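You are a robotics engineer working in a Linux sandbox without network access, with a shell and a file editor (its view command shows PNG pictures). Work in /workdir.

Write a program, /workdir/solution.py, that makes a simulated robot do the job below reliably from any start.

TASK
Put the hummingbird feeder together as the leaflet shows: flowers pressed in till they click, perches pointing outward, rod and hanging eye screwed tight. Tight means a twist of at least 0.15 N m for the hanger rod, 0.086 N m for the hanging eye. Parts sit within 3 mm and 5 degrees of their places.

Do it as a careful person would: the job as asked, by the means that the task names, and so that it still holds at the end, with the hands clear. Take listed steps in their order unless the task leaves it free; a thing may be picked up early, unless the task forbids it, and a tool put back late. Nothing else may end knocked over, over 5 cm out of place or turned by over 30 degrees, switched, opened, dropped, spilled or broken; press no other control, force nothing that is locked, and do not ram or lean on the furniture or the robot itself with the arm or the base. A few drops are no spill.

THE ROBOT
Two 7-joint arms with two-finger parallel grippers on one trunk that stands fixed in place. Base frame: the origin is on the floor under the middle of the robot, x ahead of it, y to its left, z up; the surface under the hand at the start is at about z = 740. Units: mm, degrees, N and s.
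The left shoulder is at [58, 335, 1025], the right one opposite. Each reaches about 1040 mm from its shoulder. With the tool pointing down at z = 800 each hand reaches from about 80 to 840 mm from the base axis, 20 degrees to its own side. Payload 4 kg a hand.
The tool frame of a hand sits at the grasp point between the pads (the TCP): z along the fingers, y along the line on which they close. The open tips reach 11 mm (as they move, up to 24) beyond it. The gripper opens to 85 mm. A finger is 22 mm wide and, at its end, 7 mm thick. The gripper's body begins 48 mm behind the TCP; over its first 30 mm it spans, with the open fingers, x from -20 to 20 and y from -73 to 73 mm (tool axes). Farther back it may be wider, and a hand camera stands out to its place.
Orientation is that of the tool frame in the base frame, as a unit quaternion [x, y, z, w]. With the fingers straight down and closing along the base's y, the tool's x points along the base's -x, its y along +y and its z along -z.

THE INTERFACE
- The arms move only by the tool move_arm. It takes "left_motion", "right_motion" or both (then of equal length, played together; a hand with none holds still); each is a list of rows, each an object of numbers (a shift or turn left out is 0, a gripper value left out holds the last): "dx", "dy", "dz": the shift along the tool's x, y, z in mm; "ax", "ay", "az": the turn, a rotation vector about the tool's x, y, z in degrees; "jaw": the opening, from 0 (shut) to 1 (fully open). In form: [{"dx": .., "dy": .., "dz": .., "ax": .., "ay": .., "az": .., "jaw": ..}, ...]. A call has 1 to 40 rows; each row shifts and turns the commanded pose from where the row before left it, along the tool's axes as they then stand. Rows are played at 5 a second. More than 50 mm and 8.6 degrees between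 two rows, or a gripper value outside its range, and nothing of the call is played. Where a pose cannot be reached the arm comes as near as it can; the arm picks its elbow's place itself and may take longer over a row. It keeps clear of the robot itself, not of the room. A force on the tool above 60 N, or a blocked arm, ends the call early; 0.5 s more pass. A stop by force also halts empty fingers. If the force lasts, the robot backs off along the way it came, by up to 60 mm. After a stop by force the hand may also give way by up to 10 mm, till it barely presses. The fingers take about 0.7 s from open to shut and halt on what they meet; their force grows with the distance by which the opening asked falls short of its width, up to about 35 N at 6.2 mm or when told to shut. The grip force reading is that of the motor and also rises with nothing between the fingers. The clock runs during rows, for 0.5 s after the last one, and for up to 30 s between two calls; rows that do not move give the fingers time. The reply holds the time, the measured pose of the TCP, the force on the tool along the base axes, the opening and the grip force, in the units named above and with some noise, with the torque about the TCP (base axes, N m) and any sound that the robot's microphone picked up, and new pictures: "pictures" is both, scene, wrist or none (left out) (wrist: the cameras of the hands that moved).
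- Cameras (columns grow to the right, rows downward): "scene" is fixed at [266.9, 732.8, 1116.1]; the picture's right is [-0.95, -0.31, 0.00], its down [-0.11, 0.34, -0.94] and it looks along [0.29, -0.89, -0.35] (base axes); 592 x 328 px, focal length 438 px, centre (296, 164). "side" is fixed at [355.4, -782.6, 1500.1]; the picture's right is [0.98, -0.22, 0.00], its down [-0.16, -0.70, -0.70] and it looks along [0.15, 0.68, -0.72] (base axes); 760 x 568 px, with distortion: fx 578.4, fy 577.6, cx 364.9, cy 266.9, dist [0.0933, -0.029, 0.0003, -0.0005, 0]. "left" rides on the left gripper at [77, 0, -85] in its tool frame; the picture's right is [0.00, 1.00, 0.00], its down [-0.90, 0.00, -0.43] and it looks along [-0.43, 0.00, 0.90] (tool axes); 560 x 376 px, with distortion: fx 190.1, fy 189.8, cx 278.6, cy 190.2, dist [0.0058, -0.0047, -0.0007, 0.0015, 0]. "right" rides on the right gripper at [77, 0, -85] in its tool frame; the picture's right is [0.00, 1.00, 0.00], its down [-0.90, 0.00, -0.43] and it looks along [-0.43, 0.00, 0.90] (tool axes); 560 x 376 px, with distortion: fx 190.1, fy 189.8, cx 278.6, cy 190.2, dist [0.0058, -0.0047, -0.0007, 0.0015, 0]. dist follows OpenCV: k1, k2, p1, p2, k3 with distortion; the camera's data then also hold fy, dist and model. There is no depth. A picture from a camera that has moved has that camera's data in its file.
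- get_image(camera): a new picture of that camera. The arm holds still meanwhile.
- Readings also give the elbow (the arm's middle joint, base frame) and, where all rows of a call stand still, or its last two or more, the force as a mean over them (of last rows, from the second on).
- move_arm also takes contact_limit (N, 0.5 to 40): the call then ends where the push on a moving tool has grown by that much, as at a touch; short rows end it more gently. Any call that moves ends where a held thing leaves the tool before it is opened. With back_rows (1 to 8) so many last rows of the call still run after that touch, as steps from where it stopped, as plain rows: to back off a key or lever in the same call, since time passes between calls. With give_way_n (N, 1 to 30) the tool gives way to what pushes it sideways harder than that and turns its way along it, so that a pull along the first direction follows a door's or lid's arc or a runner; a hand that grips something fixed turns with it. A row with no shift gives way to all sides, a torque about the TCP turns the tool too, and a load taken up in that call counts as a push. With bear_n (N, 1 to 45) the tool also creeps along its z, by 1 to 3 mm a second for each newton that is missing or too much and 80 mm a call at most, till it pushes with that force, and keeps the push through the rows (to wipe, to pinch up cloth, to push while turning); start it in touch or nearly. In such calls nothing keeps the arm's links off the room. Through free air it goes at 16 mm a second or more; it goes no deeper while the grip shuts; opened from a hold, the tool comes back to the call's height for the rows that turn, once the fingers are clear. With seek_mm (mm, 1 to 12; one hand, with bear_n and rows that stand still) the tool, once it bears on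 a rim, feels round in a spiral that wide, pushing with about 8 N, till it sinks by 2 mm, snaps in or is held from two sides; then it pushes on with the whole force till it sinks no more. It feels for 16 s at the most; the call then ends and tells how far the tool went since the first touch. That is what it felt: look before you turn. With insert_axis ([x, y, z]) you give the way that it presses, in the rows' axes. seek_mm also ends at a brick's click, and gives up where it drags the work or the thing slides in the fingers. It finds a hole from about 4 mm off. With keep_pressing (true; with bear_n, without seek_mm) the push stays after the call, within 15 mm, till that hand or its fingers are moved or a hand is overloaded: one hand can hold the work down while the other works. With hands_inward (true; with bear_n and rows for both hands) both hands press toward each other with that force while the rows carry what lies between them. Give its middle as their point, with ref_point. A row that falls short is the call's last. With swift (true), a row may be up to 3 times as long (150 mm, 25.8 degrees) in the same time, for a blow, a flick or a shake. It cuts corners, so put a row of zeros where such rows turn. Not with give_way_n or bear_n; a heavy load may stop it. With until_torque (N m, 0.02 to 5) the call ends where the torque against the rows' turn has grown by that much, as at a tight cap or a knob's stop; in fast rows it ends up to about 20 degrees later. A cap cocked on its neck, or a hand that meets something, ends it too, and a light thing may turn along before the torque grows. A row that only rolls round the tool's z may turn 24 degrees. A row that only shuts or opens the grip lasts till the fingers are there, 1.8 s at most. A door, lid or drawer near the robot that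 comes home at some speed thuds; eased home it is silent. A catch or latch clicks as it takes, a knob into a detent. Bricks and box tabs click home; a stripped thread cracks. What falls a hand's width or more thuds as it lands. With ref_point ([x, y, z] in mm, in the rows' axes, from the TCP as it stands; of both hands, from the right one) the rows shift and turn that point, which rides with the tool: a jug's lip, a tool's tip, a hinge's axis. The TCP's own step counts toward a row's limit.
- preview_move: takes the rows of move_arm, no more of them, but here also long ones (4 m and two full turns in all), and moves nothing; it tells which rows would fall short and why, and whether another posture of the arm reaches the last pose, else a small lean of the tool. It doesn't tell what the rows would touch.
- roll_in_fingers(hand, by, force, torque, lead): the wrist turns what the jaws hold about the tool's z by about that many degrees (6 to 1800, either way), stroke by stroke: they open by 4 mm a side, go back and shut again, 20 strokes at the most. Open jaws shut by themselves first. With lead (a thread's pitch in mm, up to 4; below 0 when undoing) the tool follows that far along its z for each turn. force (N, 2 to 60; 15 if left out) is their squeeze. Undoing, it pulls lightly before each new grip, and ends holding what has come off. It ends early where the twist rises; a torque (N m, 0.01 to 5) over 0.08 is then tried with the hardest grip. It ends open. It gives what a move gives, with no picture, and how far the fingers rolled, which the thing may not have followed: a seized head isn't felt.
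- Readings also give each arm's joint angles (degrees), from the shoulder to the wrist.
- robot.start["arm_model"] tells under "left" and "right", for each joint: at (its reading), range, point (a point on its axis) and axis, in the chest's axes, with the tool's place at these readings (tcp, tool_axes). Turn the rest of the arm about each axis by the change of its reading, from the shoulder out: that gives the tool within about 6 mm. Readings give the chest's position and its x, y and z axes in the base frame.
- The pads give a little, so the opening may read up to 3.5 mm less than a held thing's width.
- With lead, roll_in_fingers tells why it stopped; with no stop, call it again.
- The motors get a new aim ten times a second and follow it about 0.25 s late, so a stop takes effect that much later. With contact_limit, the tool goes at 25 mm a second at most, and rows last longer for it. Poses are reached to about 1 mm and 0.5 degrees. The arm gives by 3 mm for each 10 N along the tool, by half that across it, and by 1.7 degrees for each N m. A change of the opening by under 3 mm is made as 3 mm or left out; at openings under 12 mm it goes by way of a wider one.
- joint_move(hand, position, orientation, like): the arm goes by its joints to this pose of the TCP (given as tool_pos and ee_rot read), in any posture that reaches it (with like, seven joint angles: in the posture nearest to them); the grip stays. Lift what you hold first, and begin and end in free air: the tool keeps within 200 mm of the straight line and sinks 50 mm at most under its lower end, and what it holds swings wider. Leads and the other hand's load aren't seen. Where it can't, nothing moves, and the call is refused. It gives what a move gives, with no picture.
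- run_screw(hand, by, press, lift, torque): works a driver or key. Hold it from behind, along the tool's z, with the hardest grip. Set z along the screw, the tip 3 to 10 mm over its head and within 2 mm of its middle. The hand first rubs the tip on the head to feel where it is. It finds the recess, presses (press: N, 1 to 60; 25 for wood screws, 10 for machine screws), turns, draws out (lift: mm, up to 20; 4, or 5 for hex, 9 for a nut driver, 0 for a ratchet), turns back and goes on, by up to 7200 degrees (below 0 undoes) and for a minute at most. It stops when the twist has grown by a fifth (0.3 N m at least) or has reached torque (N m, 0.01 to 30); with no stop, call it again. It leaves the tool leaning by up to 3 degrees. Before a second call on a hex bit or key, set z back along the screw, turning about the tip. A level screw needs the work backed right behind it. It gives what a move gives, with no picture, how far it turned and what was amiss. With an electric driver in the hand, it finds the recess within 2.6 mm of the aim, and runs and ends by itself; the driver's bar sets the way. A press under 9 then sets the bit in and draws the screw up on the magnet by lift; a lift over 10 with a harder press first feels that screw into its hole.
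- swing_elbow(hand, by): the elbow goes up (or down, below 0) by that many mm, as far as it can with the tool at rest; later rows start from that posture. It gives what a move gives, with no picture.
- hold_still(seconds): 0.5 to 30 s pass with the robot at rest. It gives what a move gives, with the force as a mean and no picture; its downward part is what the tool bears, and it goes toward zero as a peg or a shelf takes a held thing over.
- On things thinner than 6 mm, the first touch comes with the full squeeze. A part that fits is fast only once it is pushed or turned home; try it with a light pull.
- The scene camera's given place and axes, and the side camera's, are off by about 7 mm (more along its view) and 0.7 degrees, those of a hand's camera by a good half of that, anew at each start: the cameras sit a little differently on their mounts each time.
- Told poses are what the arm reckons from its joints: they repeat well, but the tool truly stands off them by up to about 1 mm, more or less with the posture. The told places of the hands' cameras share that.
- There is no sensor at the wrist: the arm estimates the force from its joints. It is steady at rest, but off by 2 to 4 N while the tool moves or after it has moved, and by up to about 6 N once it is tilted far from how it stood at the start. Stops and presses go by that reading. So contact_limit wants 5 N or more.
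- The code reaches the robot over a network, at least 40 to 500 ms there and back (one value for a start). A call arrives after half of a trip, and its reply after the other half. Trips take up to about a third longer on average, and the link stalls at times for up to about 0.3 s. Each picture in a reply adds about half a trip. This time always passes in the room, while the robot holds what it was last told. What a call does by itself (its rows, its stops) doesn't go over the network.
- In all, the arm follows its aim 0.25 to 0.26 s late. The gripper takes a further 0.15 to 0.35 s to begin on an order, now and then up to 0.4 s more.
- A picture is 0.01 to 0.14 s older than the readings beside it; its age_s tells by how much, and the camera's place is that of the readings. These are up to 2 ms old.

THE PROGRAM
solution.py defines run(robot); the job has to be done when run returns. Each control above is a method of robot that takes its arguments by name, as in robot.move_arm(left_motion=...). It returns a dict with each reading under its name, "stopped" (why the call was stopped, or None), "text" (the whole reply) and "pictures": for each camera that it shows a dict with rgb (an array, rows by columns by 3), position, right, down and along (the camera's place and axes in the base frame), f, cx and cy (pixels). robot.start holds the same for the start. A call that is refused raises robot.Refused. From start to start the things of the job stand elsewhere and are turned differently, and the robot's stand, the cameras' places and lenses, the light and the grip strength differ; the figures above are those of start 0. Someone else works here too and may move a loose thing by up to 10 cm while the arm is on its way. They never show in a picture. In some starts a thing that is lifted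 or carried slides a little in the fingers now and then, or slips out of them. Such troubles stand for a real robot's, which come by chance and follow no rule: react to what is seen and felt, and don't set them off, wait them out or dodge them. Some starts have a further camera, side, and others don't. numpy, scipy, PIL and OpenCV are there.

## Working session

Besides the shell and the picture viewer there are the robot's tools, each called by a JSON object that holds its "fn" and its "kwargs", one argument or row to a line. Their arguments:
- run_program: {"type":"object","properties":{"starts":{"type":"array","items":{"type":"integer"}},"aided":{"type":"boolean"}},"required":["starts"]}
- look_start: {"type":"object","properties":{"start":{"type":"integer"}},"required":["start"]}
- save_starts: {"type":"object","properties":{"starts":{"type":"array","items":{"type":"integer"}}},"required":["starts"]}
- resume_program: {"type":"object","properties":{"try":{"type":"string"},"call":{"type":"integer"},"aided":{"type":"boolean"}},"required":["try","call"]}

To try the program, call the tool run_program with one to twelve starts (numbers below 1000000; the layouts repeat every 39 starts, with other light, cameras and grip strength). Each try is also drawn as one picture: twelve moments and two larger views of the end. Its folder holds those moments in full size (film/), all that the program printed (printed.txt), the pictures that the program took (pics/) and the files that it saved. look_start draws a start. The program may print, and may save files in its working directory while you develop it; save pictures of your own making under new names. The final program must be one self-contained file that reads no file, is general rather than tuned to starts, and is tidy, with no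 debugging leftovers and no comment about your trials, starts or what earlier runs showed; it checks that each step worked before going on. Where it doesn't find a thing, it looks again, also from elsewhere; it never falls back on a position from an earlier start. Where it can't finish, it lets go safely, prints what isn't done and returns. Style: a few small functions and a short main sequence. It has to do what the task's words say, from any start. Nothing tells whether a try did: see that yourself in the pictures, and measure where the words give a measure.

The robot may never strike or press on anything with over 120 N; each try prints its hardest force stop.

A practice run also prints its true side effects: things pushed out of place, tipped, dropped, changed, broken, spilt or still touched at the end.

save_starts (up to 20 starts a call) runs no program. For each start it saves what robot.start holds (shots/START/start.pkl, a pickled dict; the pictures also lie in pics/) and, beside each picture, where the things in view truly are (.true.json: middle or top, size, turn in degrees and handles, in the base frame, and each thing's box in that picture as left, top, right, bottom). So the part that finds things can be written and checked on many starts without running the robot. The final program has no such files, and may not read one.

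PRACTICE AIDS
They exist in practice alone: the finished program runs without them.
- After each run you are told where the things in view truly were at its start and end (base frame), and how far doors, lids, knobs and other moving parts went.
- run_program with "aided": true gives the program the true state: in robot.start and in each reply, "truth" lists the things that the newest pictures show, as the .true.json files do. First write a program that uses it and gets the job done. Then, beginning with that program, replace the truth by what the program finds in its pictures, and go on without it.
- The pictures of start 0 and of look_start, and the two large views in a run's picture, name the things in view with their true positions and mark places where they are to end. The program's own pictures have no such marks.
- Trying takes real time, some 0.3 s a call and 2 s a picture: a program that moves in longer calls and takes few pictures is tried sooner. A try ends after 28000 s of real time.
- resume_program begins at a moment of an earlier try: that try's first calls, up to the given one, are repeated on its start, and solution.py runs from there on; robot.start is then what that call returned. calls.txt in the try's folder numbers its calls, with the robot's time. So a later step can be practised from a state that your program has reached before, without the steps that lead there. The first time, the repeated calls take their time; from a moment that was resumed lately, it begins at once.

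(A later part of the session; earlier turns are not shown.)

```bash
cd /workdir && for s in 4 11 15; do echo "== $s"; grep "bear_n.*TRUE" runs/020_start$s/log.txt | grep -v "'bear_n': 25" | sed 's/|[0-9]*\]//; s/play [0-9]* {.bear_n.: \([0-9]*\)} \[[^]]*\]/\1N/; s/Tz=.*TRUE//; s/  */ /g; s/roll=[0-9]* gap=[0-9.]*//' | cut -c1-175; done
```

```text
== 4
[353.1 l 8N p=[459.5 -67.4 928.6]  F=[-2.4, -0.3, 7.1] cover [461.0, -66.0, 784.0] y61.0 t0 perch [1.0, 0.0, 1.0, 1.0] rod[461.0, -66.0, 876.0]y-137.0
[373.7 l 14N p=[460.1 -67.6 892. ]  F=[-1.5, 2.2, 13.1] cover [461.0, -67.0, 783.0] y61.0 t0 perch [0.0, 0.0, 1.0, 0.0] rod[461.0, -67.0, 875.0]y-5.0
[393.9 l 14N p=[461.8 -67.6 891.7]  F=[0.4, 1.9, 14.8] cover [462.0, -67.0, 783.0] y61.0 t0 perch [0.0, 0.0, 1.0, 0.0] rod[462.0, -67.0, 875.0]y-118.0
[414.0 l 14N p=[460.8 -68.3 891.3]  F=[0.1, 1.4, 13.1] cover [461.0, -67.0, 783.0] y60.0 t0 perch [0.0, 0.0, 0.0, 0.0] rod[461.0, -68.0, 874.0]y111.0
[434.3 l 14N p=[461.3 -68.5 891.2]  F=[-0.8, 3.5, 13.6] cover [462.0, -68.0, 783.0] y60.0 t0 perch [0.0, 0.0, 0.0, 0.0] rod[462.0, -68.0, 874.0]y8.0
[454.7 l 14N p=[462.2 -69.1 890.8]  F=[-0.5, 1.8, 14.9] cover [463.0, -68.0, 784.0] y59.0 t0 perch [1.0, 0.0, 1.0, 1.0] rod[463.0, -68.0, 874.0]y-130.0
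[475.1 l 14N p=[462.7 -68.5 890.3]  F=[-0.8, 0.3, 13.9] cover [463.0, -68.0, 783.0] y59.0 t0 perch [1.0, 0.0, 1.0, 0.0] rod[463.0, -68.0, 873.0]y84.0
[495.3 l 14N p=[463.2 -68.8 890. ]  F=[-0.5, 1.8, 13.6] cover [464.0, -68.0, 783.0] y59.0 t0 perch [1.0, 0.0, 1.0, 1.0] rod[463.0, -68.0, 873.0]y-30.0
[515.8 l 14N p=[463.8 -69.3 889.8]  F=[0.2, 1.7, 12.9] cover [464.0, -68.0, 784.0] y60.0 t0 perch [0.0, 0.0, 0.0, 0.0] rod[464.0, -69.0, 873.0]y-144.0
[535.7 l 14N p=[464.1 -69.8 889.3]  F=[-2.3, 1.3, 15.1] cover [464.0, -68.0, 784.0] y60.0 t0 perch [0.0, 0.0, 0.0, 0.0] rod[464.0, -69.0, 872.0]y46.0
[556.0 l 14N p=[464.7 -69.8 889. ]  F=[-0.7, 2.3, 14.5] cover [465.0, -69.0, 784.0] y60.0 t0 perch [0.0, 0.0, 0.0, 0.0] rod[465.0, -69.0, 872.0]y-103.0
[576.2 l 14N p=[464.9 -70.2 888.5]  F=[-0.6, 1.3, 13.5] cover [465.0, -69.0, 784.0] y60.0 t0 perch [0.0, 0.0, 0.0, 0.0] rod[465.0, -69.0, 872.0]y93.0
[596.4 l 14N p=[464.1 -69.6 888. ]  F=[-0.9, 0.1, 13.6] cover [465.0, -69.0, 784.0] y60.0 t0 perch [0.0, 0.0, 0.0, 0.0] rod[465.0, -69.0, 871.0]y-105.0
[616.6 l 14N p=[464.1 -69.4 887.9]  F=[-2.1, 0.9, 12.6] cover [465.0, -68.0, 784.0] y59.0 t1 perch [1.0, 0.0, 0.0, 0.0] rod[466.0, -68.0, 871.0]y95.0
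[637.0 l 14N p=[465.1 -68.9 887.1]  F=[-0.5, 1.0, 15.0] cover [467.0, -68.0, 783.0] y7.0 t0 perch [2.0, 1.0, 1.0, 1.0] rod[467.0, -68.0, 870.0]y12.0
[657.2 l 14N p=[468.7 -70.4 887.2]  F=[2.7, -1.9, 12.4] cover [470.0, -70.0, 783.0] y80.0 t0 perch [2.0, 1.0, 2.0, 1.0] rod[470.0, -69.0, 870.0]y-7.0
[677.3 l 14N p=[470.4 -70.7 887.2]  F=[0.7, 0.3, 13.4] cover [471.0, -71.0, 783.0] y60.0 t0 perch [2.0, 0.0, 0.0, 2.0] rod[471.0, -70.0, 870.0]y-28.0
[692.5 l 30N p=[471.8 -70.5 886.9]  F=[-0.9, 4.3, 30.4] cover [473.0, -70.0, 783.0] y49.0 t0 perch [2.0, 0.0, 0.0, 2.0] rod[473.0, -70.0, 870.0]y-43.0
[789.4 r 9N p=[472.6 -70.2 969.4]  F=[-1.8, -4.3, 9.4] cover [472.0, -70.0, 783.0] y48.0 t0 perch [2.0, 0.0, 1.0, 2.0] rod[473.0, -69.0, 870.0]y-44.0 eye[472.0, -69.0, 949.0]y
[804.4 r 9N p=[472.5 -69.1 968. ]  F=[-0.6, -2.3, 8.8] cover [473.0, -69.0, 783.0] y48.0 t0 perch [2.0, 0.0, 1.0, 2.0] rod[473.0, -69.0, 870.0]y-44.0 eye[473.0, -69.0, 949.0]y
[822.7 r 9N p=[472.8 -69.1 968.1]  F=[-0.6, 0.6, 8.3] cover [473.0, -69.0, 783.0] y48.0 t0 perch [2.0, 0.0, 0.0, 2.0] rod[473.0, -69.0, 870.0]y-44.0 eye[473.0, -68.0, 948.0]y-
[837.9 r 9N p=[472.8 -69.1 969.5]  F=[-3.8, -1.5, 7.8] cover [473.0, -69.0, 783.0] y48.0 t0 perch [2.0, 0.0, 0.0, 2.0] rod[473.0, -69.0, 870.0]y-44.0 eye[474.0, -69.0, 948.0]y
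[855.7 r 9N p=[473.6 -68.6 968.5]  F=[-0.5, -2.4, 8.6] cover [473.0, -69.0, 783.0] y48.0 t0 perch [2.0, 0.0, 0.0, 2.0] rod[473.0, -68.0, 870.0]y-44.0 eye[473.0, -68.0, 947.0]y
[870.4 r 9N p=[474.6 -68.1 968.7]  F=[-1.8, -1.9, 9.2] cover [474.0, -68.0, 784.0] y47.0 t0 perch [2.0, 0.0, 0.0, 2.0] rod[474.0, -68.0, 870.0]y-45.0 eye[475.0, -68.0, 947.0]y
[888.8 r 9N p=[474.6 -68.3 968.5]  F=[-2.1, -1.5, 9.7] cover [475.0, -68.0, 783.0] y35.0 t0 perch [5.0, 3.0, 4.0, 5.0] rod[475.0, -68.0, 870.0]y122.0 eye[475.0, -68.0, 947.0]y
[903.5 r 9N p=[475.4 -67.7 968.6]  F=[-0.2, -0.9, 8.7] cover [475.0, -67.0, 783.0] y85.0 t0 perch [7.0, 6.0, 7.0, 7.0] rod[475.0, -67.0, 870.0]y-8.0 eye[476.0, -67.0, 947.0]y1
== 11
[452.3 l 8N p=[ 339.1 -177.5 928.9]  F=[-1.0, 1.7, 7.0] cover [339.0, -178.0, 783.0] y82.0 t0 perch [0.0, 0.0, -1.0, 0.0] rod[340.0, -178.0, 876.0]y-125.0
[475.1 l 14N p=[ 339.3 -178.1 891.4]  F=[1.9, 0.4, 14.4] cover [339.0, -178.0, 784.0] y81.0 t0 perch [0.0, 1.0, 0.0, 0.0] rod[339.0, -178.0, 875.0]y8.0
[497.6 l 14N p=[ 340.9 -179.6 891.4]  F=[3.1, 2.7, 14.9] cover [340.0, -180.0, 783.0] y80.0 t0 perch [0.0, 0.0, 0.0, 0.0] rod[340.0, -179.0, 875.0]y-60.0
[519.8 l 14N p=[ 340.5 -179.4 891.1]  F=[1.1, 2.4, 14.0] cover [339.0, -180.0, 783.0] y80.0 t0 perch [0.0, 0.0, 0.0, 0.0] rod[339.0, -180.0, 875.0]y-132.0
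[542.2 l 14N p=[ 339.5 -179.9 890.6]  F=[1.9, 4.2, 14.2] cover [339.0, -180.0, 783.0] y81.0 t0 perch [0.0, 0.0, 0.0, 0.0] rod[339.0, -180.0, 874.0]y142.0
[564.4 l 14N p=[ 339.1 -180.5 890.6]  F=[0.6, 2.1, 13.7] cover [338.0, -181.0, 783.0] y81.0 t0 perch [0.0, 0.0, 0.0, 0.0] rod[339.0, -181.0, 874.0]y92.0
[586.7 l 14N p=[ 340. -181.7 890.3]  F=[1.7, 4.0, 13.4] cover [338.0, -182.0, 783.0] y81.0 t0 perch [0.0, 0.0, 0.0, 0.0] rod[338.0, -182.0, 874.0]y-22.0
[609.0 l 14N p=[ 338.8 -182.5 890.2]  F=[1.4, 1.5, 13.9] cover [338.0, -183.0, 783.0] y81.0 t0 perch [0.0, 0.0, 0.0, 0.0] rod[338.0, -183.0, 874.0]y-101.0
[631.3 l 14N p=[ 338.9 -183.4 889.5]  F=[1.6, 3.2, 13.7] cover [338.0, -183.0, 783.0] y81.0 t0 perch [0.0, 0.0, 0.0, 0.0] rod[338.0, -183.0, 873.0]y84.0
[653.3 l 14N p=[ 339. -184.3 889.8]  F=[2.3, 3.5, 13.4] cover [337.0, -184.0, 783.0] y81.0 t0 perch [0.0, 0.0, 0.0, 0.0] rod[338.0, -184.0, 873.0]y67.0
[675.7 l 14N p=[ 337.8 -184.8 889.2]  F=[1.9, 2.1, 13.3] cover [337.0, -185.0, 783.0] y81.0 t0 perch [0.0, 0.0, 0.0, 0.0] rod[337.0, -185.0, 873.0]y-30.0
[698.1 l 14N p=[ 338.3 -185.6 889.1]  F=[2.0, 1.9, 14.7] cover [337.0, -186.0, 783.0] y81.0 t0 perch [0.0, 0.0, 0.0, 0.0] rod[337.0, -186.0, 873.0]y-91.0
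[720.3 l 14N p=[ 337.1 -186. 888.9]  F=[0.5, 1.6, 13.3] cover [336.0, -186.0, 783.0] y81.0 t0 perch [0.0, 0.0, 0.0, 0.0] rod[337.0, -186.0, 873.0]y168.0
[742.8 l 14N p=[ 338.3 -187.5 888.5]  F=[3.8, 2.3, 13.3] cover [337.0, -187.0, 784.0] y80.0 t0 perch [0.0, 0.0, 0.0, 0.0] rod[337.0, -187.0, 872.0]y26.0
[765.1 l 14N p=[ 336.7 -187.6 888. ]  F=[-1.7, 4.5, 14.0] cover [337.0, -187.0, 783.0] y80.0 t0 perch [0.0, 0.0, 0.0, 0.0] rod[337.0, -187.0, 872.0]y-129.0
[787.5 l 14N p=[ 337.6 -188.5 887.8]  F=[1.9, 3.8, 12.6] cover [337.0, -188.0, 783.0] y79.0 t0 perch [0.0, 0.0, 0.0, 0.0] rod[337.0, -188.0, 871.0]y81.0
[810.3 l 14N p=[ 337.3 -188.6 887.5]  F=[1.6, 4.1, 13.1] cover [336.0, -189.0, 783.0] y79.0 t0 perch [0.0, 0.0, 0.0, 0.0] rod[337.0, -189.0, 871.0]y15.0
[832.8 l 14N p=[ 338.5 -189.4 887.3]  F=[2.4, 5.6, 13.9] cover [337.0, -189.0, 783.0] y78.0 t0 perch [0.0, 0.0, 1.0, 0.0] rod[337.0, -189.0, 871.0]y-54.0
[855.1 l 14N p=[ 337.6 -189.8 887.2]  F=[0.6, 3.5, 14.6] cover [336.0, -190.0, 783.0] y79.0 t0 perch [0.0, 0.0, 0.0, 0.0] rod[337.0, -190.0, 871.0]y-83.0
[888.9 l 14N p=[ 336.8 -192.7 886.5]  F=[1.1, 1.1, 13.1] cover [336.0, -193.0, 783.0] y74.0 t0 perch [0.0, 0.0, 0.0, 0.0] rod[336.0, -193.0, 870.0]y73.0
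[911.4 l 14N p=[ 335.8 -194.8 886.6]  F=[0.4, 0.9, 13.0] cover [335.0, -195.0, 783.0] y43.0 t0 perch [1.0, 0.0, 0.0, 1.0] rod[335.0, -195.0, 870.0]y40.0
[933.7 l 14N p=[ 334.9 -195.9 886.6]  F=[1.0, -0.8, 13.6] cover [334.0, -196.0, 783.0] y63.0 t0 perch [1.0, 1.0, 1.0, 1.0] rod[334.0, -196.0, 870.0]y-32.0
[950.9 l 30N p=[ 334.9 -196.3 886.5]  F=[-2.4, 6.6, 29.8] cover [335.0, -196.0, 783.0] y60.0 t0 perch [0.0, 1.0, 0.0, 1.0] rod[335.0, -196.0, 870.0]y-40.0
[1031.0 l 9N p=[ 335. -197.6 969.7]  F=[2.7, 1.3, 7.4] cover [335.0, -197.0, 784.0] y57.0 t0 perch [1.0, 1.0, 1.0, 2.0] rod[334.0, -197.0, 871.0]y-43.0 eye[334.0, -197.0, 950.
[1047.6 l 9N p=[ 335.5 -196.9 969.5]  F=[1.9, 2.2, 7.2] cover [335.0, -197.0, 783.0] y57.0 t0 perch [1.0, 1.0, 1.0, 1.0] rod[335.0, -198.0, 870.0]y-43.0 eye[335.0, -198.0, 949
[1068.0 l 9N p=[ 335.1 -197.8 968.6]  F=[-0.5, 1.8, 8.3] cover [335.0, -197.0, 783.0] y57.0 t0 perch [1.0, 1.0, 1.0, 1.0] rod[335.0, -198.0, 870.0]y-43.0 eye[335.0, -198.0, 94
[1085.2 l 9N p=[ 335.1 -197.3 969.3]  F=[-0.3, 1.9, 9.7] cover [335.0, -197.0, 783.0] y57.0 t0 perch [1.0, 1.0, 0.0, 1.0] rod[335.0, -198.0, 870.0]y-43.0 eye[334.0, -198.0, 94
[1105.5 l 9N p=[ 334.3 -198. 968. ]  F=[-0.5, 0.2, 8.1] cover [335.0, -197.0, 783.0] y57.0 t0 perch [0.0, 1.0, 0.0, 1.0] rod[335.0, -198.0, 870.0]y-43.0 eye[335.0, -198.0, 947
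[1122.6 l 9N p=[ 334.8 -197.3 969.3]  F=[2.0, 2.8, 9.2] cover [334.0, -198.0, 783.0] y57.0 t0 perch [0.0, 1.0, 0.0, 1.0] rod[334.0, -198.0, 870.0]y-43.0 eye[334.0, -199.0, 947
[1142.8 l 9N p=[ 333.3 -197.8 967.5]  F=[0.3, 0.7, 9.3] cover [333.0, -198.0, 783.0] y54.0 t0 perch [5.0, 5.0, 4.0, 5.0] rod[333.0, -198.0, 870.0]y134.0 eye[333.0, -198.0, 947
[1159.8 l 9N p=[ 332.1 -199.5 968.1]  F=[-0.2, 1.5, 8.6] cover [332.0, -199.0, 783.0] y14.0 t0 perch [7.0, 7.0, 6.0, 7.0] rod[332.0, -200.0, 870.0]y3.0 eye[332.0, -200.0, 947.
== 15
[357.3 l 8N p=[443.4 142.1 929. ]  F=[-1.8, -2.2, 7.7] cover [443.0, 143.0, 783.0] y30.0 t0 perch [1.0, 0.0, 1.0, 0.0] rod[444.0, 142.0, 876.0]y-149.0
[377.5 l 14N p=[445.4 141.8 891.1]  F=[-3.9, -1.1, 13.8] cover [445.0, 142.0, 783.0] y30.0 t0 perch [1.0, 0.0, 1.0, -1.0] rod[445.0, 142.0, 875.0]y-17.0
[397.8 l 14N p=[446. 141.2 890.4]  F=[-4.1, -0.4, 14.6] cover [447.0, 142.0, 783.0] y30.0 t0 perch [0.0, 0.0, 0.0, -1.0] rod[447.0, 142.0, 874.0]y116.0
[417.7 l 14N p=[448.2 141.7 889.6]  F=[-3.3, 0.1, 13.5] cover [448.0, 143.0, 783.0] y29.0 t0 perch [1.0, 0.0, 1.0, -1.0] rod[449.0, 142.0, 874.0]y-111.0
[438.2 l 14N p=[450.3 141.7 889.2]  F=[-4.7, 1.3, 14.7] cover [451.0, 143.0, 783.0] y28.0 t0 perch [0.0, 0.0, 1.0, -1.0] rod[451.0, 142.0, 873.0]y22.0
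[458.3 l 14N p=[452.8 142.1 888.6]  F=[-2.3, 0.8, 12.7] cover [453.0, 143.0, 783.0] y26.0 t0 perch [1.0, 0.0, 1.0, 0.0] rod[453.0, 142.0, 873.0]y156.0
[478.3 l 14N p=[454.5 142. 888.1]  F=[-4.3, -0.7, 15.3] cover [454.0, 143.0, 783.0] y26.0 t0 perch [0.0, 0.0, 1.0, -1.0] rod[455.0, 142.0, 872.0]y-73.0
[498.4 l 14N p=[456.5 141.9 887.4]  F=[-5.2, 0.6, 14.3] cover [457.0, 143.0, 784.0] y25.0 t0 perch [0.0, 0.0, 1.0, -1.0] rod[457.0, 143.0, 872.0]y59.0
[518.8 l 14N p=[458.4 142.7 887. ]  F=[-3.5, -0.1, 14.3] cover [459.0, 143.0, 784.0] y24.0 t0 perch [0.0, 0.0, 1.0, -1.0] rod[459.0, 143.0, 871.0]y-169.0
[539.3 l 14N p=[462.6 143.6 886.4]  F=[-3.8, -0.4, 14.8] cover [463.0, 145.0, 783.0] y1.0 t0 perch [1.0, 0.0, 0.0, 0.0] rod[463.0, 144.0, 870.0]y22.0
[559.3 l 14N p=[466.7 144.5 886.5]  F=[-2.3, -0.3, 14.4] cover [467.0, 145.0, 783.0] y84.0 t0 perch [0.0, 0.0, 0.0, -1.0] rod[467.0, 145.0, 870.0]y13.0
[579.3 l 14N p=[471.2 144.4 886.3]  F=[0.1, -1.7, 13.1] cover [472.0, 146.0, 783.0] y44.0 t0 perch [1.0, 0.0, 1.0, 0.0] rod[472.0, 145.0, 870.0]y-28.0
[594.0 l 30N p=[478.9 146.6 886.2]  F=[-3.2, 3.0, 31.5] cover [478.0, 147.0, 783.0] y36.0 t0 perch [1.0, 1.0, 0.0, 0.0] rod[478.0, 146.0, 870.0]y-43.0
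[666.0 l 9N p=[478.4 145.5 969.9]  F=[-1.2, -2.1, 7.6] cover [479.0, 147.0, 783.0] y36.0 t0 perch [0.0, 1.0, 0.0, 0.0] rod[479.0, 146.0, 870.0]y-43.0 eye[480.0, 147.0, 949.0]y
[681.1 l 9N p=[480.6 144.7 969.5]  F=[-2.2, -2.6, 7.3] cover [480.0, 147.0, 784.0] y35.0 t0 perch [1.0, 1.0, 1.0, 1.0] rod[480.0, 147.0, 871.0]y-43.0 eye[481.0, 146.0, 949.0]y
[699.3 l 9N p=[480.9 146.5 968.4]  F=[-3.9, -1.0, 10.4] cover [481.0, 148.0, 784.0] y34.0 t0 perch [1.0, 1.0, 1.0, 0.0] rod[481.0, 147.0, 871.0]y-44.0 eye[482.0, 148.0, 949.0]
[714.7 l 9N p=[481.6 145.6 968.8]  F=[-2.9, -1.2, 8.2] cover [482.0, 148.0, 784.0] y34.0 t0 perch [1.0, 1.0, 0.0, 0.0] rod[482.0, 148.0, 870.0]y-44.0 eye[482.0, 147.0, 948.0]y
[733.2 l 9N p=[482.4 147.8 968.9]  F=[-4.4, -1.1, 9.7] cover [483.0, 150.0, 784.0] y32.0 t0 perch [1.0, 1.0, 1.0, 0.0] rod[483.0, 149.0, 871.0]y-46.0 eye[484.0, 150.0, 948.0]y
[748.6 l 9N p=[483.5 148.1 969.2]  F=[-2.9, -1.9, 8.8] cover [483.0, 150.0, 784.0] y32.0 t0 perch [0.0, 1.0, 0.0, 0.0] rod[483.0, 150.0, 871.0]y-47.0 eye[484.0, 150.0, 947.0]y
[767.0 l 9N p=[485.1 150.4 966. ]  F=[-2.3, -1.3, 9.3] cover [486.0, 151.0, 783.0] y31.0 t0 perch [5.0, 4.0, 5.0, 7.0] rod[486.0, 151.0, 870.0]y132.0 eye[487.0, 152.0, 947.0]y
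[782.2 l 9N p=[487.9 150.9 968. ]  F=[-0.9, -2.2, 8.5] cover [488.0, 153.0, 783.0] y81.0 t0 perch [7.0, 7.0, 7.0, 7.0] rod[488.0, 153.0, 870.0]y2.0 eye[488.0, 152.0, 947.0]y91
```

```bash
cd /workdir && wc -l see.py act.py && cat act.py | sed -n 1,420p
```

```text
  561 see.py
  767 act.py
 1328 total
from see import *  #DBG
from dbg import log, truths  #DBG

# ---------------------------------------------------------------- room to move

def filled(pieces, spacing):
    """Points that fill convex pieces."""
    points = [np.concatenate(pieces)]
    for piece in pieces:
        corners = piece[::len(piece) // 32 + 1]
        share = np.linspace(0, 1, int(np.ptp(piece, axis=0).max() / spacing) + 2)[:, None, None, None]
        points.append((corners[:, None] * share + corners * (1 - share)).reshape(-1, 3))
    points = np.concatenate(points)
    return points[np.unique(points // spacing, axis=0, return_index=True)[1]]


@lru_cache(None)
def hand_shape(*gaps):
    """Points of the finger ends and of the rest of the hand, at these openings."""
    pieces = [gripper_pieces(gap) for gap in gaps]
    ends = [piece for each in pieces for piece in (each[0], each[4])]
    rest = [piece for each in pieces for piece in each[1:4] + each[5:-1]]
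    rest += [lathe((46, -85), (46, -360), sides=12), box((30, 102), (-24, 24), (-125, -72)),
             box((0, 90), (-48, 48), (-215, -140))]
    return np.r_[np.concatenate(ends), filled(ends, 4)], filled(rest, 11)


class Terrain:
    """Height maps of things on the table, in which they are grown by 2, 6, 12 and 24 mm."""

    def __init__(self, things):
        heights, self.maps = np.full((900, 650), TABLE, np.float32), []
        pieces = [apply(thing.frame, piece) for thing in things for piece in thing.part.pieces]
        for piece in sorted(pieces, key=lambda piece: piece[:, 2].max()):
            cv2.fillConvexPoly(heights, cv2.convexHull(self.cells(piece)), piece[:, 2].max())
        for size in (3, 5, 7, 13):
            heights = cv2.dilate(heights, cv2.getStructuringElement(cv2.MORPH_ELLIPSE, (size, size)))
            self.maps.append(heights)

    @staticmethod
    def cells(points):
        return np.int32(np.clip(points[:, :2] / 2 + (0.5, 450.5), 0, (649, 899)))

    def depths(self, points):
        """How far points reach down into each map."""
        u, v = self.cells(points).T
        return np.array([(heights[v, u] - points[:, 2]).max() for heights in self.maps])

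    def crowding(self, tool, width):
        """A cost for how close the hand comes to things; infinite if it would touch them."""
        ends, rest = (self.depths(apply(tool, points)) for points in hand_shape(width, width + PLAY))
        hits = (ends > -0.8) | (rest[[1, 2, 3, 3]] > -5)
        return np.inf if hits[0] else hits[1:] @ (4, 2, 1)

    def cheapest(self, tools, costs, width, limit):
        """The least cost under a limit among tool poses once crowding is added, and its index."""
        lowest = (tools[:, 2, :3] @ hand_shape(width, width + PLAY)[0].T).min(1) + tools[:, 2, 3]
        costs, index = np.where(lowest < TABLE + 0.8, np.inf, costs), None
        for k in np.argsort(costs):
            if costs[k] >= limit:
                break
            cost = costs[k] + self.crowding(tools[k], width)
            if cost < limit:
                limit, index = cost, k
        return limit, index


def open_ground(things, places):
    """How far each place is from the nearest thing."""
    points = np.concatenate([apply(thing.frame, filled(thing.part.pieces, 10)) for thing in things])
    return KDTree(points[:, :2]).query(places[:, :2])[0]


# ---------------------------------------------------------------- the hands

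DOWN = np.diag([-1.0, 1.0, -1.0])
ROW = ('dx', 'dy', 'dz', 'ax', 'ay', 'az')
PLAY = 12  # how much wider than a part the fingers open
WRIST, FOREARM, UPPER_ARM = 309.5, 314.0, 421.0


def lean(tools):
    return np.degrees(np.arccos(np.clip(-tools[..., 2, 2], -1, 1)))


class Hand:
    """One arm. `aim` is its commanded pose, `tool` the measured one, `load` what it holds."""

    def __init__(self, robot, name):
        self.robot, self.name, self.side = robot, name, 1 if name == 'left' else -1
        self.shoulder = np.add(robot.start['chest position'], robot.start['arm_model'][name]['point'][1])
        self.mount, self.load, self.heard = np.eye(4), None, ''
        self.read(robot.start)
        self.aim = self.tool

    def read(self, reply):
        self.reply, self.gap = reply, reply[self.name + '_finger_gap']
        self.tool = pose(reply[self.name + '_tool_pos'], Rotation.from_quat(reply[self.name + '_ee_rot']).as_matrix())
        self.heard += str(reply.get('heard', ''))

    def view(self):
        return View(self.reply['pictures'][self.name], self.mount, self.gap)

    def arm(self, tools):
        """The line from the shoulder to the wrist."""
        return tools[..., :3, 3] - WRIST * tools[..., :3, 2] - self.shoulder

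    def roll(self, tools):
        """How far the tool is turned from having its camera toward the shoulder, the way the wrist can."""
        x, z = tools[..., :3, 0], tools[..., :3, 2]
        return (self.side * (heading(z * x[..., 2:] / (z[..., 2:] - 1.000001) - x) - heading(self.arm(tools))) + 10) % 360 - 10

    def stance(self, place, roll, slant=(0, 0)):
        """The tool pose at a place with this roll, leaning by the rotation vector `slant`."""
        frame = twist(np.r_[place, slant, 0])
        return frame @ pose(axes=rot('z', heading(self.arm(frame @ pose(axes=DOWN))) + self.side * roll) @ DOWN)

    def strain(self, tools):
        """A cost for how awkward tool poses are; infinite where they are out of reach."""
        arm = self.arm(tools)
        span, wrist = norm(arm, axis=-1), arm + self.shoulder
        pitch = np.arcsin(arm[..., 2] / span) - np.arccos(np.clip(
            (span ** 2 + FOREARM ** 2 - UPPER_ARM ** 2) / (2 * FOREARM * span), -1, 1))
        ahead = (arm[..., :2] * tools[..., :2, 2]).sum(-1) / norm(arm[..., :2], axis=-1)
        bend = np.degrees(np.arccos(np.clip(np.cos(pitch) * ahead + np.sin(pitch) * tools[..., 2, 2], -1, 1)))
        skew = np.degrees(abs(tools[..., 2, 1]))
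        slack = np.min([(720 - span) / 40, (span - 290) / 60, (105 - bend) / 15, (bend - 12) / 20,
                        (168 - 0.7 * lean(tools) - abs(self.roll(tools) - 180)) / 25, (64 - lean(tools)) / 5,
                        (wrist[..., 0] - 200) / 50, (wrist[..., 1] * self.side + 300) / 50, 20 - skew], axis=0)
        return np.where(slack < 0, np.inf, 2 * np.maximum(1 - slack, 0) + 0.06 * lean(tools) + 0.15 * skew)

    def within_reach(self, tool):
        """The pose, moved level toward or away from the shoulder as far as the arm needs."""
        arm = self.arm(tool)
        level = np.clip(norm(arm[:2]), *np.sqrt(np.maximum(np.square([285, 724]) - arm[2] ** 2, 200 ** 2)))
        return shifted(tool, arm * (1, 1, 0) * (level / norm(arm[:2]) - 1))

    def between(self, start, goal, step=44, turn=7.6):
        """The poses of the rows that lead from one pose to another."""
        ends = [np.r_[tool[:3, 3], self.roll(tool), np.cross(-UP, tool[:3, 2])[:2]
                      * lean(tool) / max(norm(tool[:2, 2]), 1e-9)] for tool in (start, goal)]
        count = int(max(norm(goal[:3, 3] - start[:3, 3]) / step, abs(ends[1][3] - ends[0][3]) / turn)) + 1
        while True:
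            way = [self.within_reach(self.stance(s[:3], s[3], s[4:])) for s in np.linspace(*ends, count + 1)[1:]]
            steps = np.array([untwist(inverse(a) @ b) for a, b in zip([start] + way, way)])
            if count > 99 or max(norm(steps[:, :3], axis=1).max() / step, norm(steps[:, 3:], axis=1).max() / turn) < 1.1:
                return way
            count += 1

    def play(self, rows, look=False, **options):
        """Run rows; tells whether a touch ended them."""
        for k in range(0, len(rows), 40):
            if look and k + 40 >= len(rows):
                options['pictures'] = 'wrist'
            try:
                self.read(self.robot.move_arm(**{self.name + '_motion': rows[k:k + 40]}, **options))
            except self.robot.Refused as refusal:
                raise Trouble(refusal) from refusal
            for row in rows[k:k + 40]:
                self.aim = self.aim @ twist([row.get(key, 0) for key in ROW])
            error, stopped = untwist(inverse(self.aim) @ self.tool), self.reply['stopped']
            log(self, 'play', len(rows), options, error)  #DBG
            if 'bear_n' in options and not stopped:
                self.aim = self.tool @ pose((0, 0, 0.3 * max(self.reply[self.name + '_force'][2], 0)))
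            elif stopped or norm(error) > 2:
                self.aim = self.tool
            else:
                self.aim = self.aim @ twist(0.3 * error)
            if stopped and 'left the tool' in stopped:
                self.load = None
                raise Trouble('a part slipped out of the fingers')
            if stopped and 'contact_limit' in options:
                return True
            if stopped or 'out of reach' in self.reply['text']:
                raise Trouble(stopped or 'a pose was out of reach')
        return False

    def go(self, *goals, gap=None, **options):
        """Move through poses, pausing at each; an empty hand moves faster."""
        options.setdefault('swift', not self.load and 'contact_limit' not in options)
        way = [self.aim]
        for goal in goals:
            if norm(untwist(inverse(way[-1]) @ goal)) > 0.3:
                way += self.between(way[-1], goal, *(70, 16) * options['swift'])
                way += way[-1:]
        rows = [dict(zip(ROW, untwist(inverse(a) @ b).tolist())) for a, b in zip(way, way[1:])] + [{}]
        if gap is not None:
            rows[0]['jaw'] = gap / 85
        return self.play(rows, **options)

    def lower(self, goal):
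        """Move gently until a touch; tells how far above the goal the tool stays."""
        self.go(goal, contact_limit=6)
        return self.tool[2, 3] - goal[2, 3]

    def jaws(self, gap):
        self.play([{'jaw': gap / 85}])

    def bear(self, force, rows):
        """Run rows while pressing, then take the push away; tells the tool's height under the push."""
        self.play(rows, bear_n=force)
        height = self.tool[2, 3]
        self.play([{'dz': -0.3 * force}, {}])
        return height


# ---------------------------------------------------------------- planning

# A part's pose in the tool frame, with the opening that gives it and a cost for how insecure that is.
Hold = namedtuple('Hold', 'width height frame cost')
# A pose for a part, with the cost of going on from there. `lean` limits the tool's lean, and `roll` is
# the wrist's roll from the middle of its range with which a part that is screwed on has to arrive.
Goal = namedtuple('Goal', 'frame cost seat lean roll', defaults=(0, None, 64, np.nan))
Plan = namedtuple('Plan', 'cost hand thing hold start goal')


@lru_cache(None)
def holds(part):
    """The ways to hold a part in which the hand touches it only where it is meant to."""
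    body, found = filled(part.pieces, 2 + part.radius // 20), []
    for grip in part.grips:
        tip = tip_reach(grip.width)
        for yaw, tilt, depth, side in product(grip.yaws, grip.leans, grip.depths, (0, -4, 4, -7, 7)):
            axes = rot('z', yaw) @ rot('y', tilt) @ DOWN
            frame = inverse(pose(UP * grip.height - axes @ (side, 0, tip - depth), axes))
            x, y, z = apply(frame, body).T
            beside = abs(y) - grip.width / 2
            fingers = (abs(x) < 12) & (z < tip + 1) & (beside > 0.7) & ((beside < 22) | (z < tip - 34))
            if (tilt or not side) and not np.any(fingers | (abs(x) < 22) & (z < -46)):
                found.append(Hold(grip.width, grip.height, frame, 0.08 * side ** 2 + 0.5 * (grip.depths[0] - depth)))
    return found


def plan(hand, thing, terrain, goals):
    """The cheapest way for a hand to take a thing to one of the goals."""
    options, now = holds(thing.part), hand.roll(hand.aim)
    rolls_along = thing.part is EYE and not upright(thing.frame)  # closing fingers take its ring at any spin
    starts = thing.frame @ (SPINS if rolls_along else thing.part.spins)
    grasps = inverse([hold.frame for hold in options])[:, None]
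    picks = starts @ grasps
    taking = (hand.strain(picks) + 0.004 * abs(hand.roll(picks) - now) + norm(thing.middle - hand.aim[:3, 3]) / 200
              + [[hold.cost] for hold in options])
    usable = np.flatnonzero(taking.min(1) < np.inf)
    frames, costs, _, leans, rolls = zip(*goals)
    puts = np.array(frames) @ grasps[usable]
    roll = hand.roll(puts)
    putting = (np.where(lean(puts) > leans, np.inf, hand.strain(puts)) + costs
               + np.where(np.isnan(rolls), 0.003 * abs(roll - now), 0.2 * abs((roll - 180) * hand.side - rolls)))
    least, chosen = taking[usable].min(1) + putting.min(1), Plan(np.inf, hand, thing, None, None, None)
    for k in np.argsort(least):
        if least[k] >= chosen.cost:
            break
        hold = options[usable[k]]
        take, i = terrain.cheapest(picks[usable[k]], taking[usable[k]], hold.width, chosen.cost - putting[k].min())
        put, j = terrain.cheapest(puts[k], putting[k], hold.width, chosen.cost - take if i is not None else 0)
        if j is not None:
            chosen = Plan(take + put, hand, thing, hold, starts[i], goals[j])
    return chosen


# ---------------------------------------------------------------- the bench

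# A step of the leaflet. Seats are poses on the cover. Coming down, the part meets the feeder `entry`
# above its seat and comes to rest `proud` above it.
Step = namedtuple('Step', 'part seats entry proud finish lean roll', defaults=(36, np.nan))
Load = namedtuple('Load', 'part frame origin')
UNDER_COVER = pose((0, 0, -29))


class Bench:
    """What stands on the table, and the moves that keep clear of it."""

    def __init__(self, robot):
        self.hands = [Hand(robot, 'left'), Hand(robot, 'right')]
        self.hand = self.hands[0]
        self.fixed, self.loose, self.mounted = [], [], []
        self.feeder, self.edge, self.searches = pose(), 0, 0

    def known(self):
        return self.fixed + [Thing(part, self.feeder @ seat) for part, seat in self.mounted]

    def things(self, without=None):
        return self.known() + [thing for thing in self.loose if thing is not without]

    def use(self, hand):
        if hand is not self.hand:
            self.park()
        self.hand = hand

    def park(self):
        self.travel(self.hand.stance((380, 480 * self.hand.side, 990), np.clip(self.hand.roll(self.hand.aim), 15, 320)))

    def headroom(self, tools, gap=None):
        """The height at which the hand and its load pass all things at each of these poses."""
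        hand, terrain = self.hand, Terrain(self.things())
        body = np.concatenate(hand_shape(round(hand.gap), round(gap or hand.gap)))
        if hand.load:
            body = np.r_[body, apply(hand.load.frame, filled(hand.load.part.pieces, 8))]
        return max(tool[2, 3] + terrain.depths(apply(tool, body))[-1] for tool in tools) + 18

    def travel(self, goal, **options):
        """Go up as far as needed, across, and down to the goal."""
        start = self.hand.aim
        height = self.headroom([start] + self.hand.between(start, goal, 20, 7), options.get('gap'))
        self.hand.go(*(raised(tool, max(0, height - tool[2, 3])) for tool in (start, goal)), goal, **options)

    def look(self, tool, **options):
        """A view from the nearest free pose above this one."""
        tool = self.hand.within_reach(tool)
        self.travel(raised(tool, max(0, self.headroom([tool], options.get('gap')) - tool[2, 3])), look=True, **options)
        return self.hand.view()

    def viewpoint(self, thing, axes):
        """The tool pose with these axes from which the camera sees a thing clear of the fingers."""
        radius = thing.part.radius
        return pose(thing.middle - axes @ (35 + 0.3 * radius, 0, 50 + radius + thing.part.middle[2]), axes)

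    def sweep(self, inner=520, outer=690, roll=15):
        """Views of the whole table from both hands."""
        views = {}
        for hand in self.hands:
            self.use(hand)
            stances = [hand.stance((inner, 120 * hand.side, 920), roll + 95 * k) for k in range(4)]
            stances += [hand.stance((outer, 400 * hand.side, 930), 200, (0, -10)),
                        hand.stance((380, 480 * hand.side, 990), roll + 90)]
            views[hand] = [self.look(stance, gap=85) for stance in stances]
        return views

    def survey(self):
        """Calibrate the cameras and find everything on the table."""
        first = {hand: hand.view() for hand in self.hands}
        self.hand = self.hands[1]
        views = {hand: views + [first[hand]] for hand, views in self.sweep().items()}
        every = sum(views.values(), [])
        self.fixed = [Thing(LEAFLET, find_leaflet(every))]
        for hand in self.hands:
            hand.mount = calibrate(views[hand], self.fixed)
            log(hand, 'mount', untwist(hand.mount))  #DBG
        self.fixed, self.edge = [Thing(LEAFLET, find_leaflet(every))], find_edge(every)
        self.fixed += sorted(gather(every, (RACK,), self.fixed), key=lambda rack: rack.score)[-1:]
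        self.notice(every)

    def notice(self, views):
        """Bring the loose things up to date where these views show them well."""
        shown = [thing for thing in self.loose if any(
            view.range(thing.frame) < 330 and view.shows(thing.part, thing.frame) > 0.8 for view in views)]
        self.loose = [thing for thing in self.loose if thing not in shown]
        parts = [part for part in LOOSE if part in (FLOWER, PERCH) or part not in dict(self.mounted)]
        self.loose += gather(views, parts, self.things(), shown)
        log(self.hand, 'notice', [thing for thing in self.loose if thing not in shown], self.fixed)  #DBG

    def base(self):
        """The part that shows where the feeder stands, and its seat."""
        return self.mounted[min(1, len(self.mounted) - 1)]

    def refit(self, view):
        """Measure where the feeder stands, by its cover and flowers or else its bowl; tells how far it has moved."""
        load, feeder = self.hand.load, self.feeder
        if load:
            view = view.without(load.part.pieces, self.hand.tool @ load.frame)
        for spans in ((12, 8, 5), (6, 4, 3), (2, 1.5)):
            sightings, seats, behind = [], [], view
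            for part, seat in self.mounted[:0:-1] or self.mounted:
                if part in (BOWL, COVER, FLOWER):
                    sightings.append((behind, part))
                    seats.append(seat)
                behind = behind.without(part.pieces, feeder @ seat)
            x, support = fit(sightings, lambda x, k: feeder @ twist(x) @ seats[k], (8, 8, 0, 0, 0, 5 * (part is COVER)), spans)
            feeder = feeder @ twist(x)
        log(self.hand, 'refit', untwist(inverse(self.feeder) @ feeder), support[-1], feeder[:2, 3], heading(feeder[:3, 0]), truths(self.hand))  #DBG
        if support[-1] < 0.65:
            raise Trouble('the feeder is not where it stood')
        moved, self.feeder = apart(feeder, self.feeder), feeder
        return moved

    def sits(self, thing, seat):
        """Whether a thing is on a seat, if not yet home."""
        off = inverse(self.feeder @ seat) @ thing.frame
        return norm(off[:2, 3]) < 3.5 and abs(off[2, 3]) < 7 and upright(off) and (
            thing.part is not PERCH or abs(heading(off[:3, 0])) < 8)

    def spin(self, view):
        """By how much the tabs have turned since the feeder was measured, within a quarter turn."""
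        tabs = np.concatenate(fourfold(box((84, 90, 95), (-6, 0, 6), [11])))
        hit = 2 * np.int32(view.mask('red') | view.mask('green')) - 1
        return max(range(-45, 45), key=lambda yaw: view.sample(hit, apply(self.feeder, tabs @ rot('z', yaw).T)).sum())

    def find_feeder(self, views):
        """Find the feeder in views from afar, in case it has been moved."""
        part, seat = self.base()
        rivals = [Thing(part, self.feeder @ seat)]
        for view in views:
            labels = view.patches(part.colour)
            for label in np.flatnonzero(np.bincount(labels.ravel())[1:] > 800) + 1:
                rivals += guesses(view, part, np.argwhere(labels == label)[:, ::-1], rivals[0].frame[2, 3])
        found = best(confirm(views, rival) for rival in rivals)
        log(self.hand, 'find feeder', found, rivals[0])  #DBG
        if found.score > 0.5:
            frame = max(found.frame @ part.spins, key=lambda frame: frame[:3, 0] @ self.feeder[:3, 0])
            self.feeder = pose((*frame[:2, 3], self.feeder[2, 3]), frame[:3, :3])

    def look_around(self, *places):
        """Look over places from above and take in what has changed."""
        hand = self.hand
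        roll = np.clip(hand.roll(hand.aim), 75, 285)
        views = [self.look(hand.stance((*place[:2], 940), roll + turn) @ pose((-50, 0, 0)), gap=85)
                 for place in places for turn in (-50, 50)]
        if self.mounted:
            self.find_feeder(views)
        self.notice(views)

    def search(self):
        """Look over the whole table again, from other places than before."""
        self.searches += 1
        views = sum(self.sweep(*((400, 600, 50), (590, 720, 30))[self.searches % 2]).values(), [])
        if self.mounted:
            self.find_feeder(views)
        self.loose = []
        self.notice(views)
```

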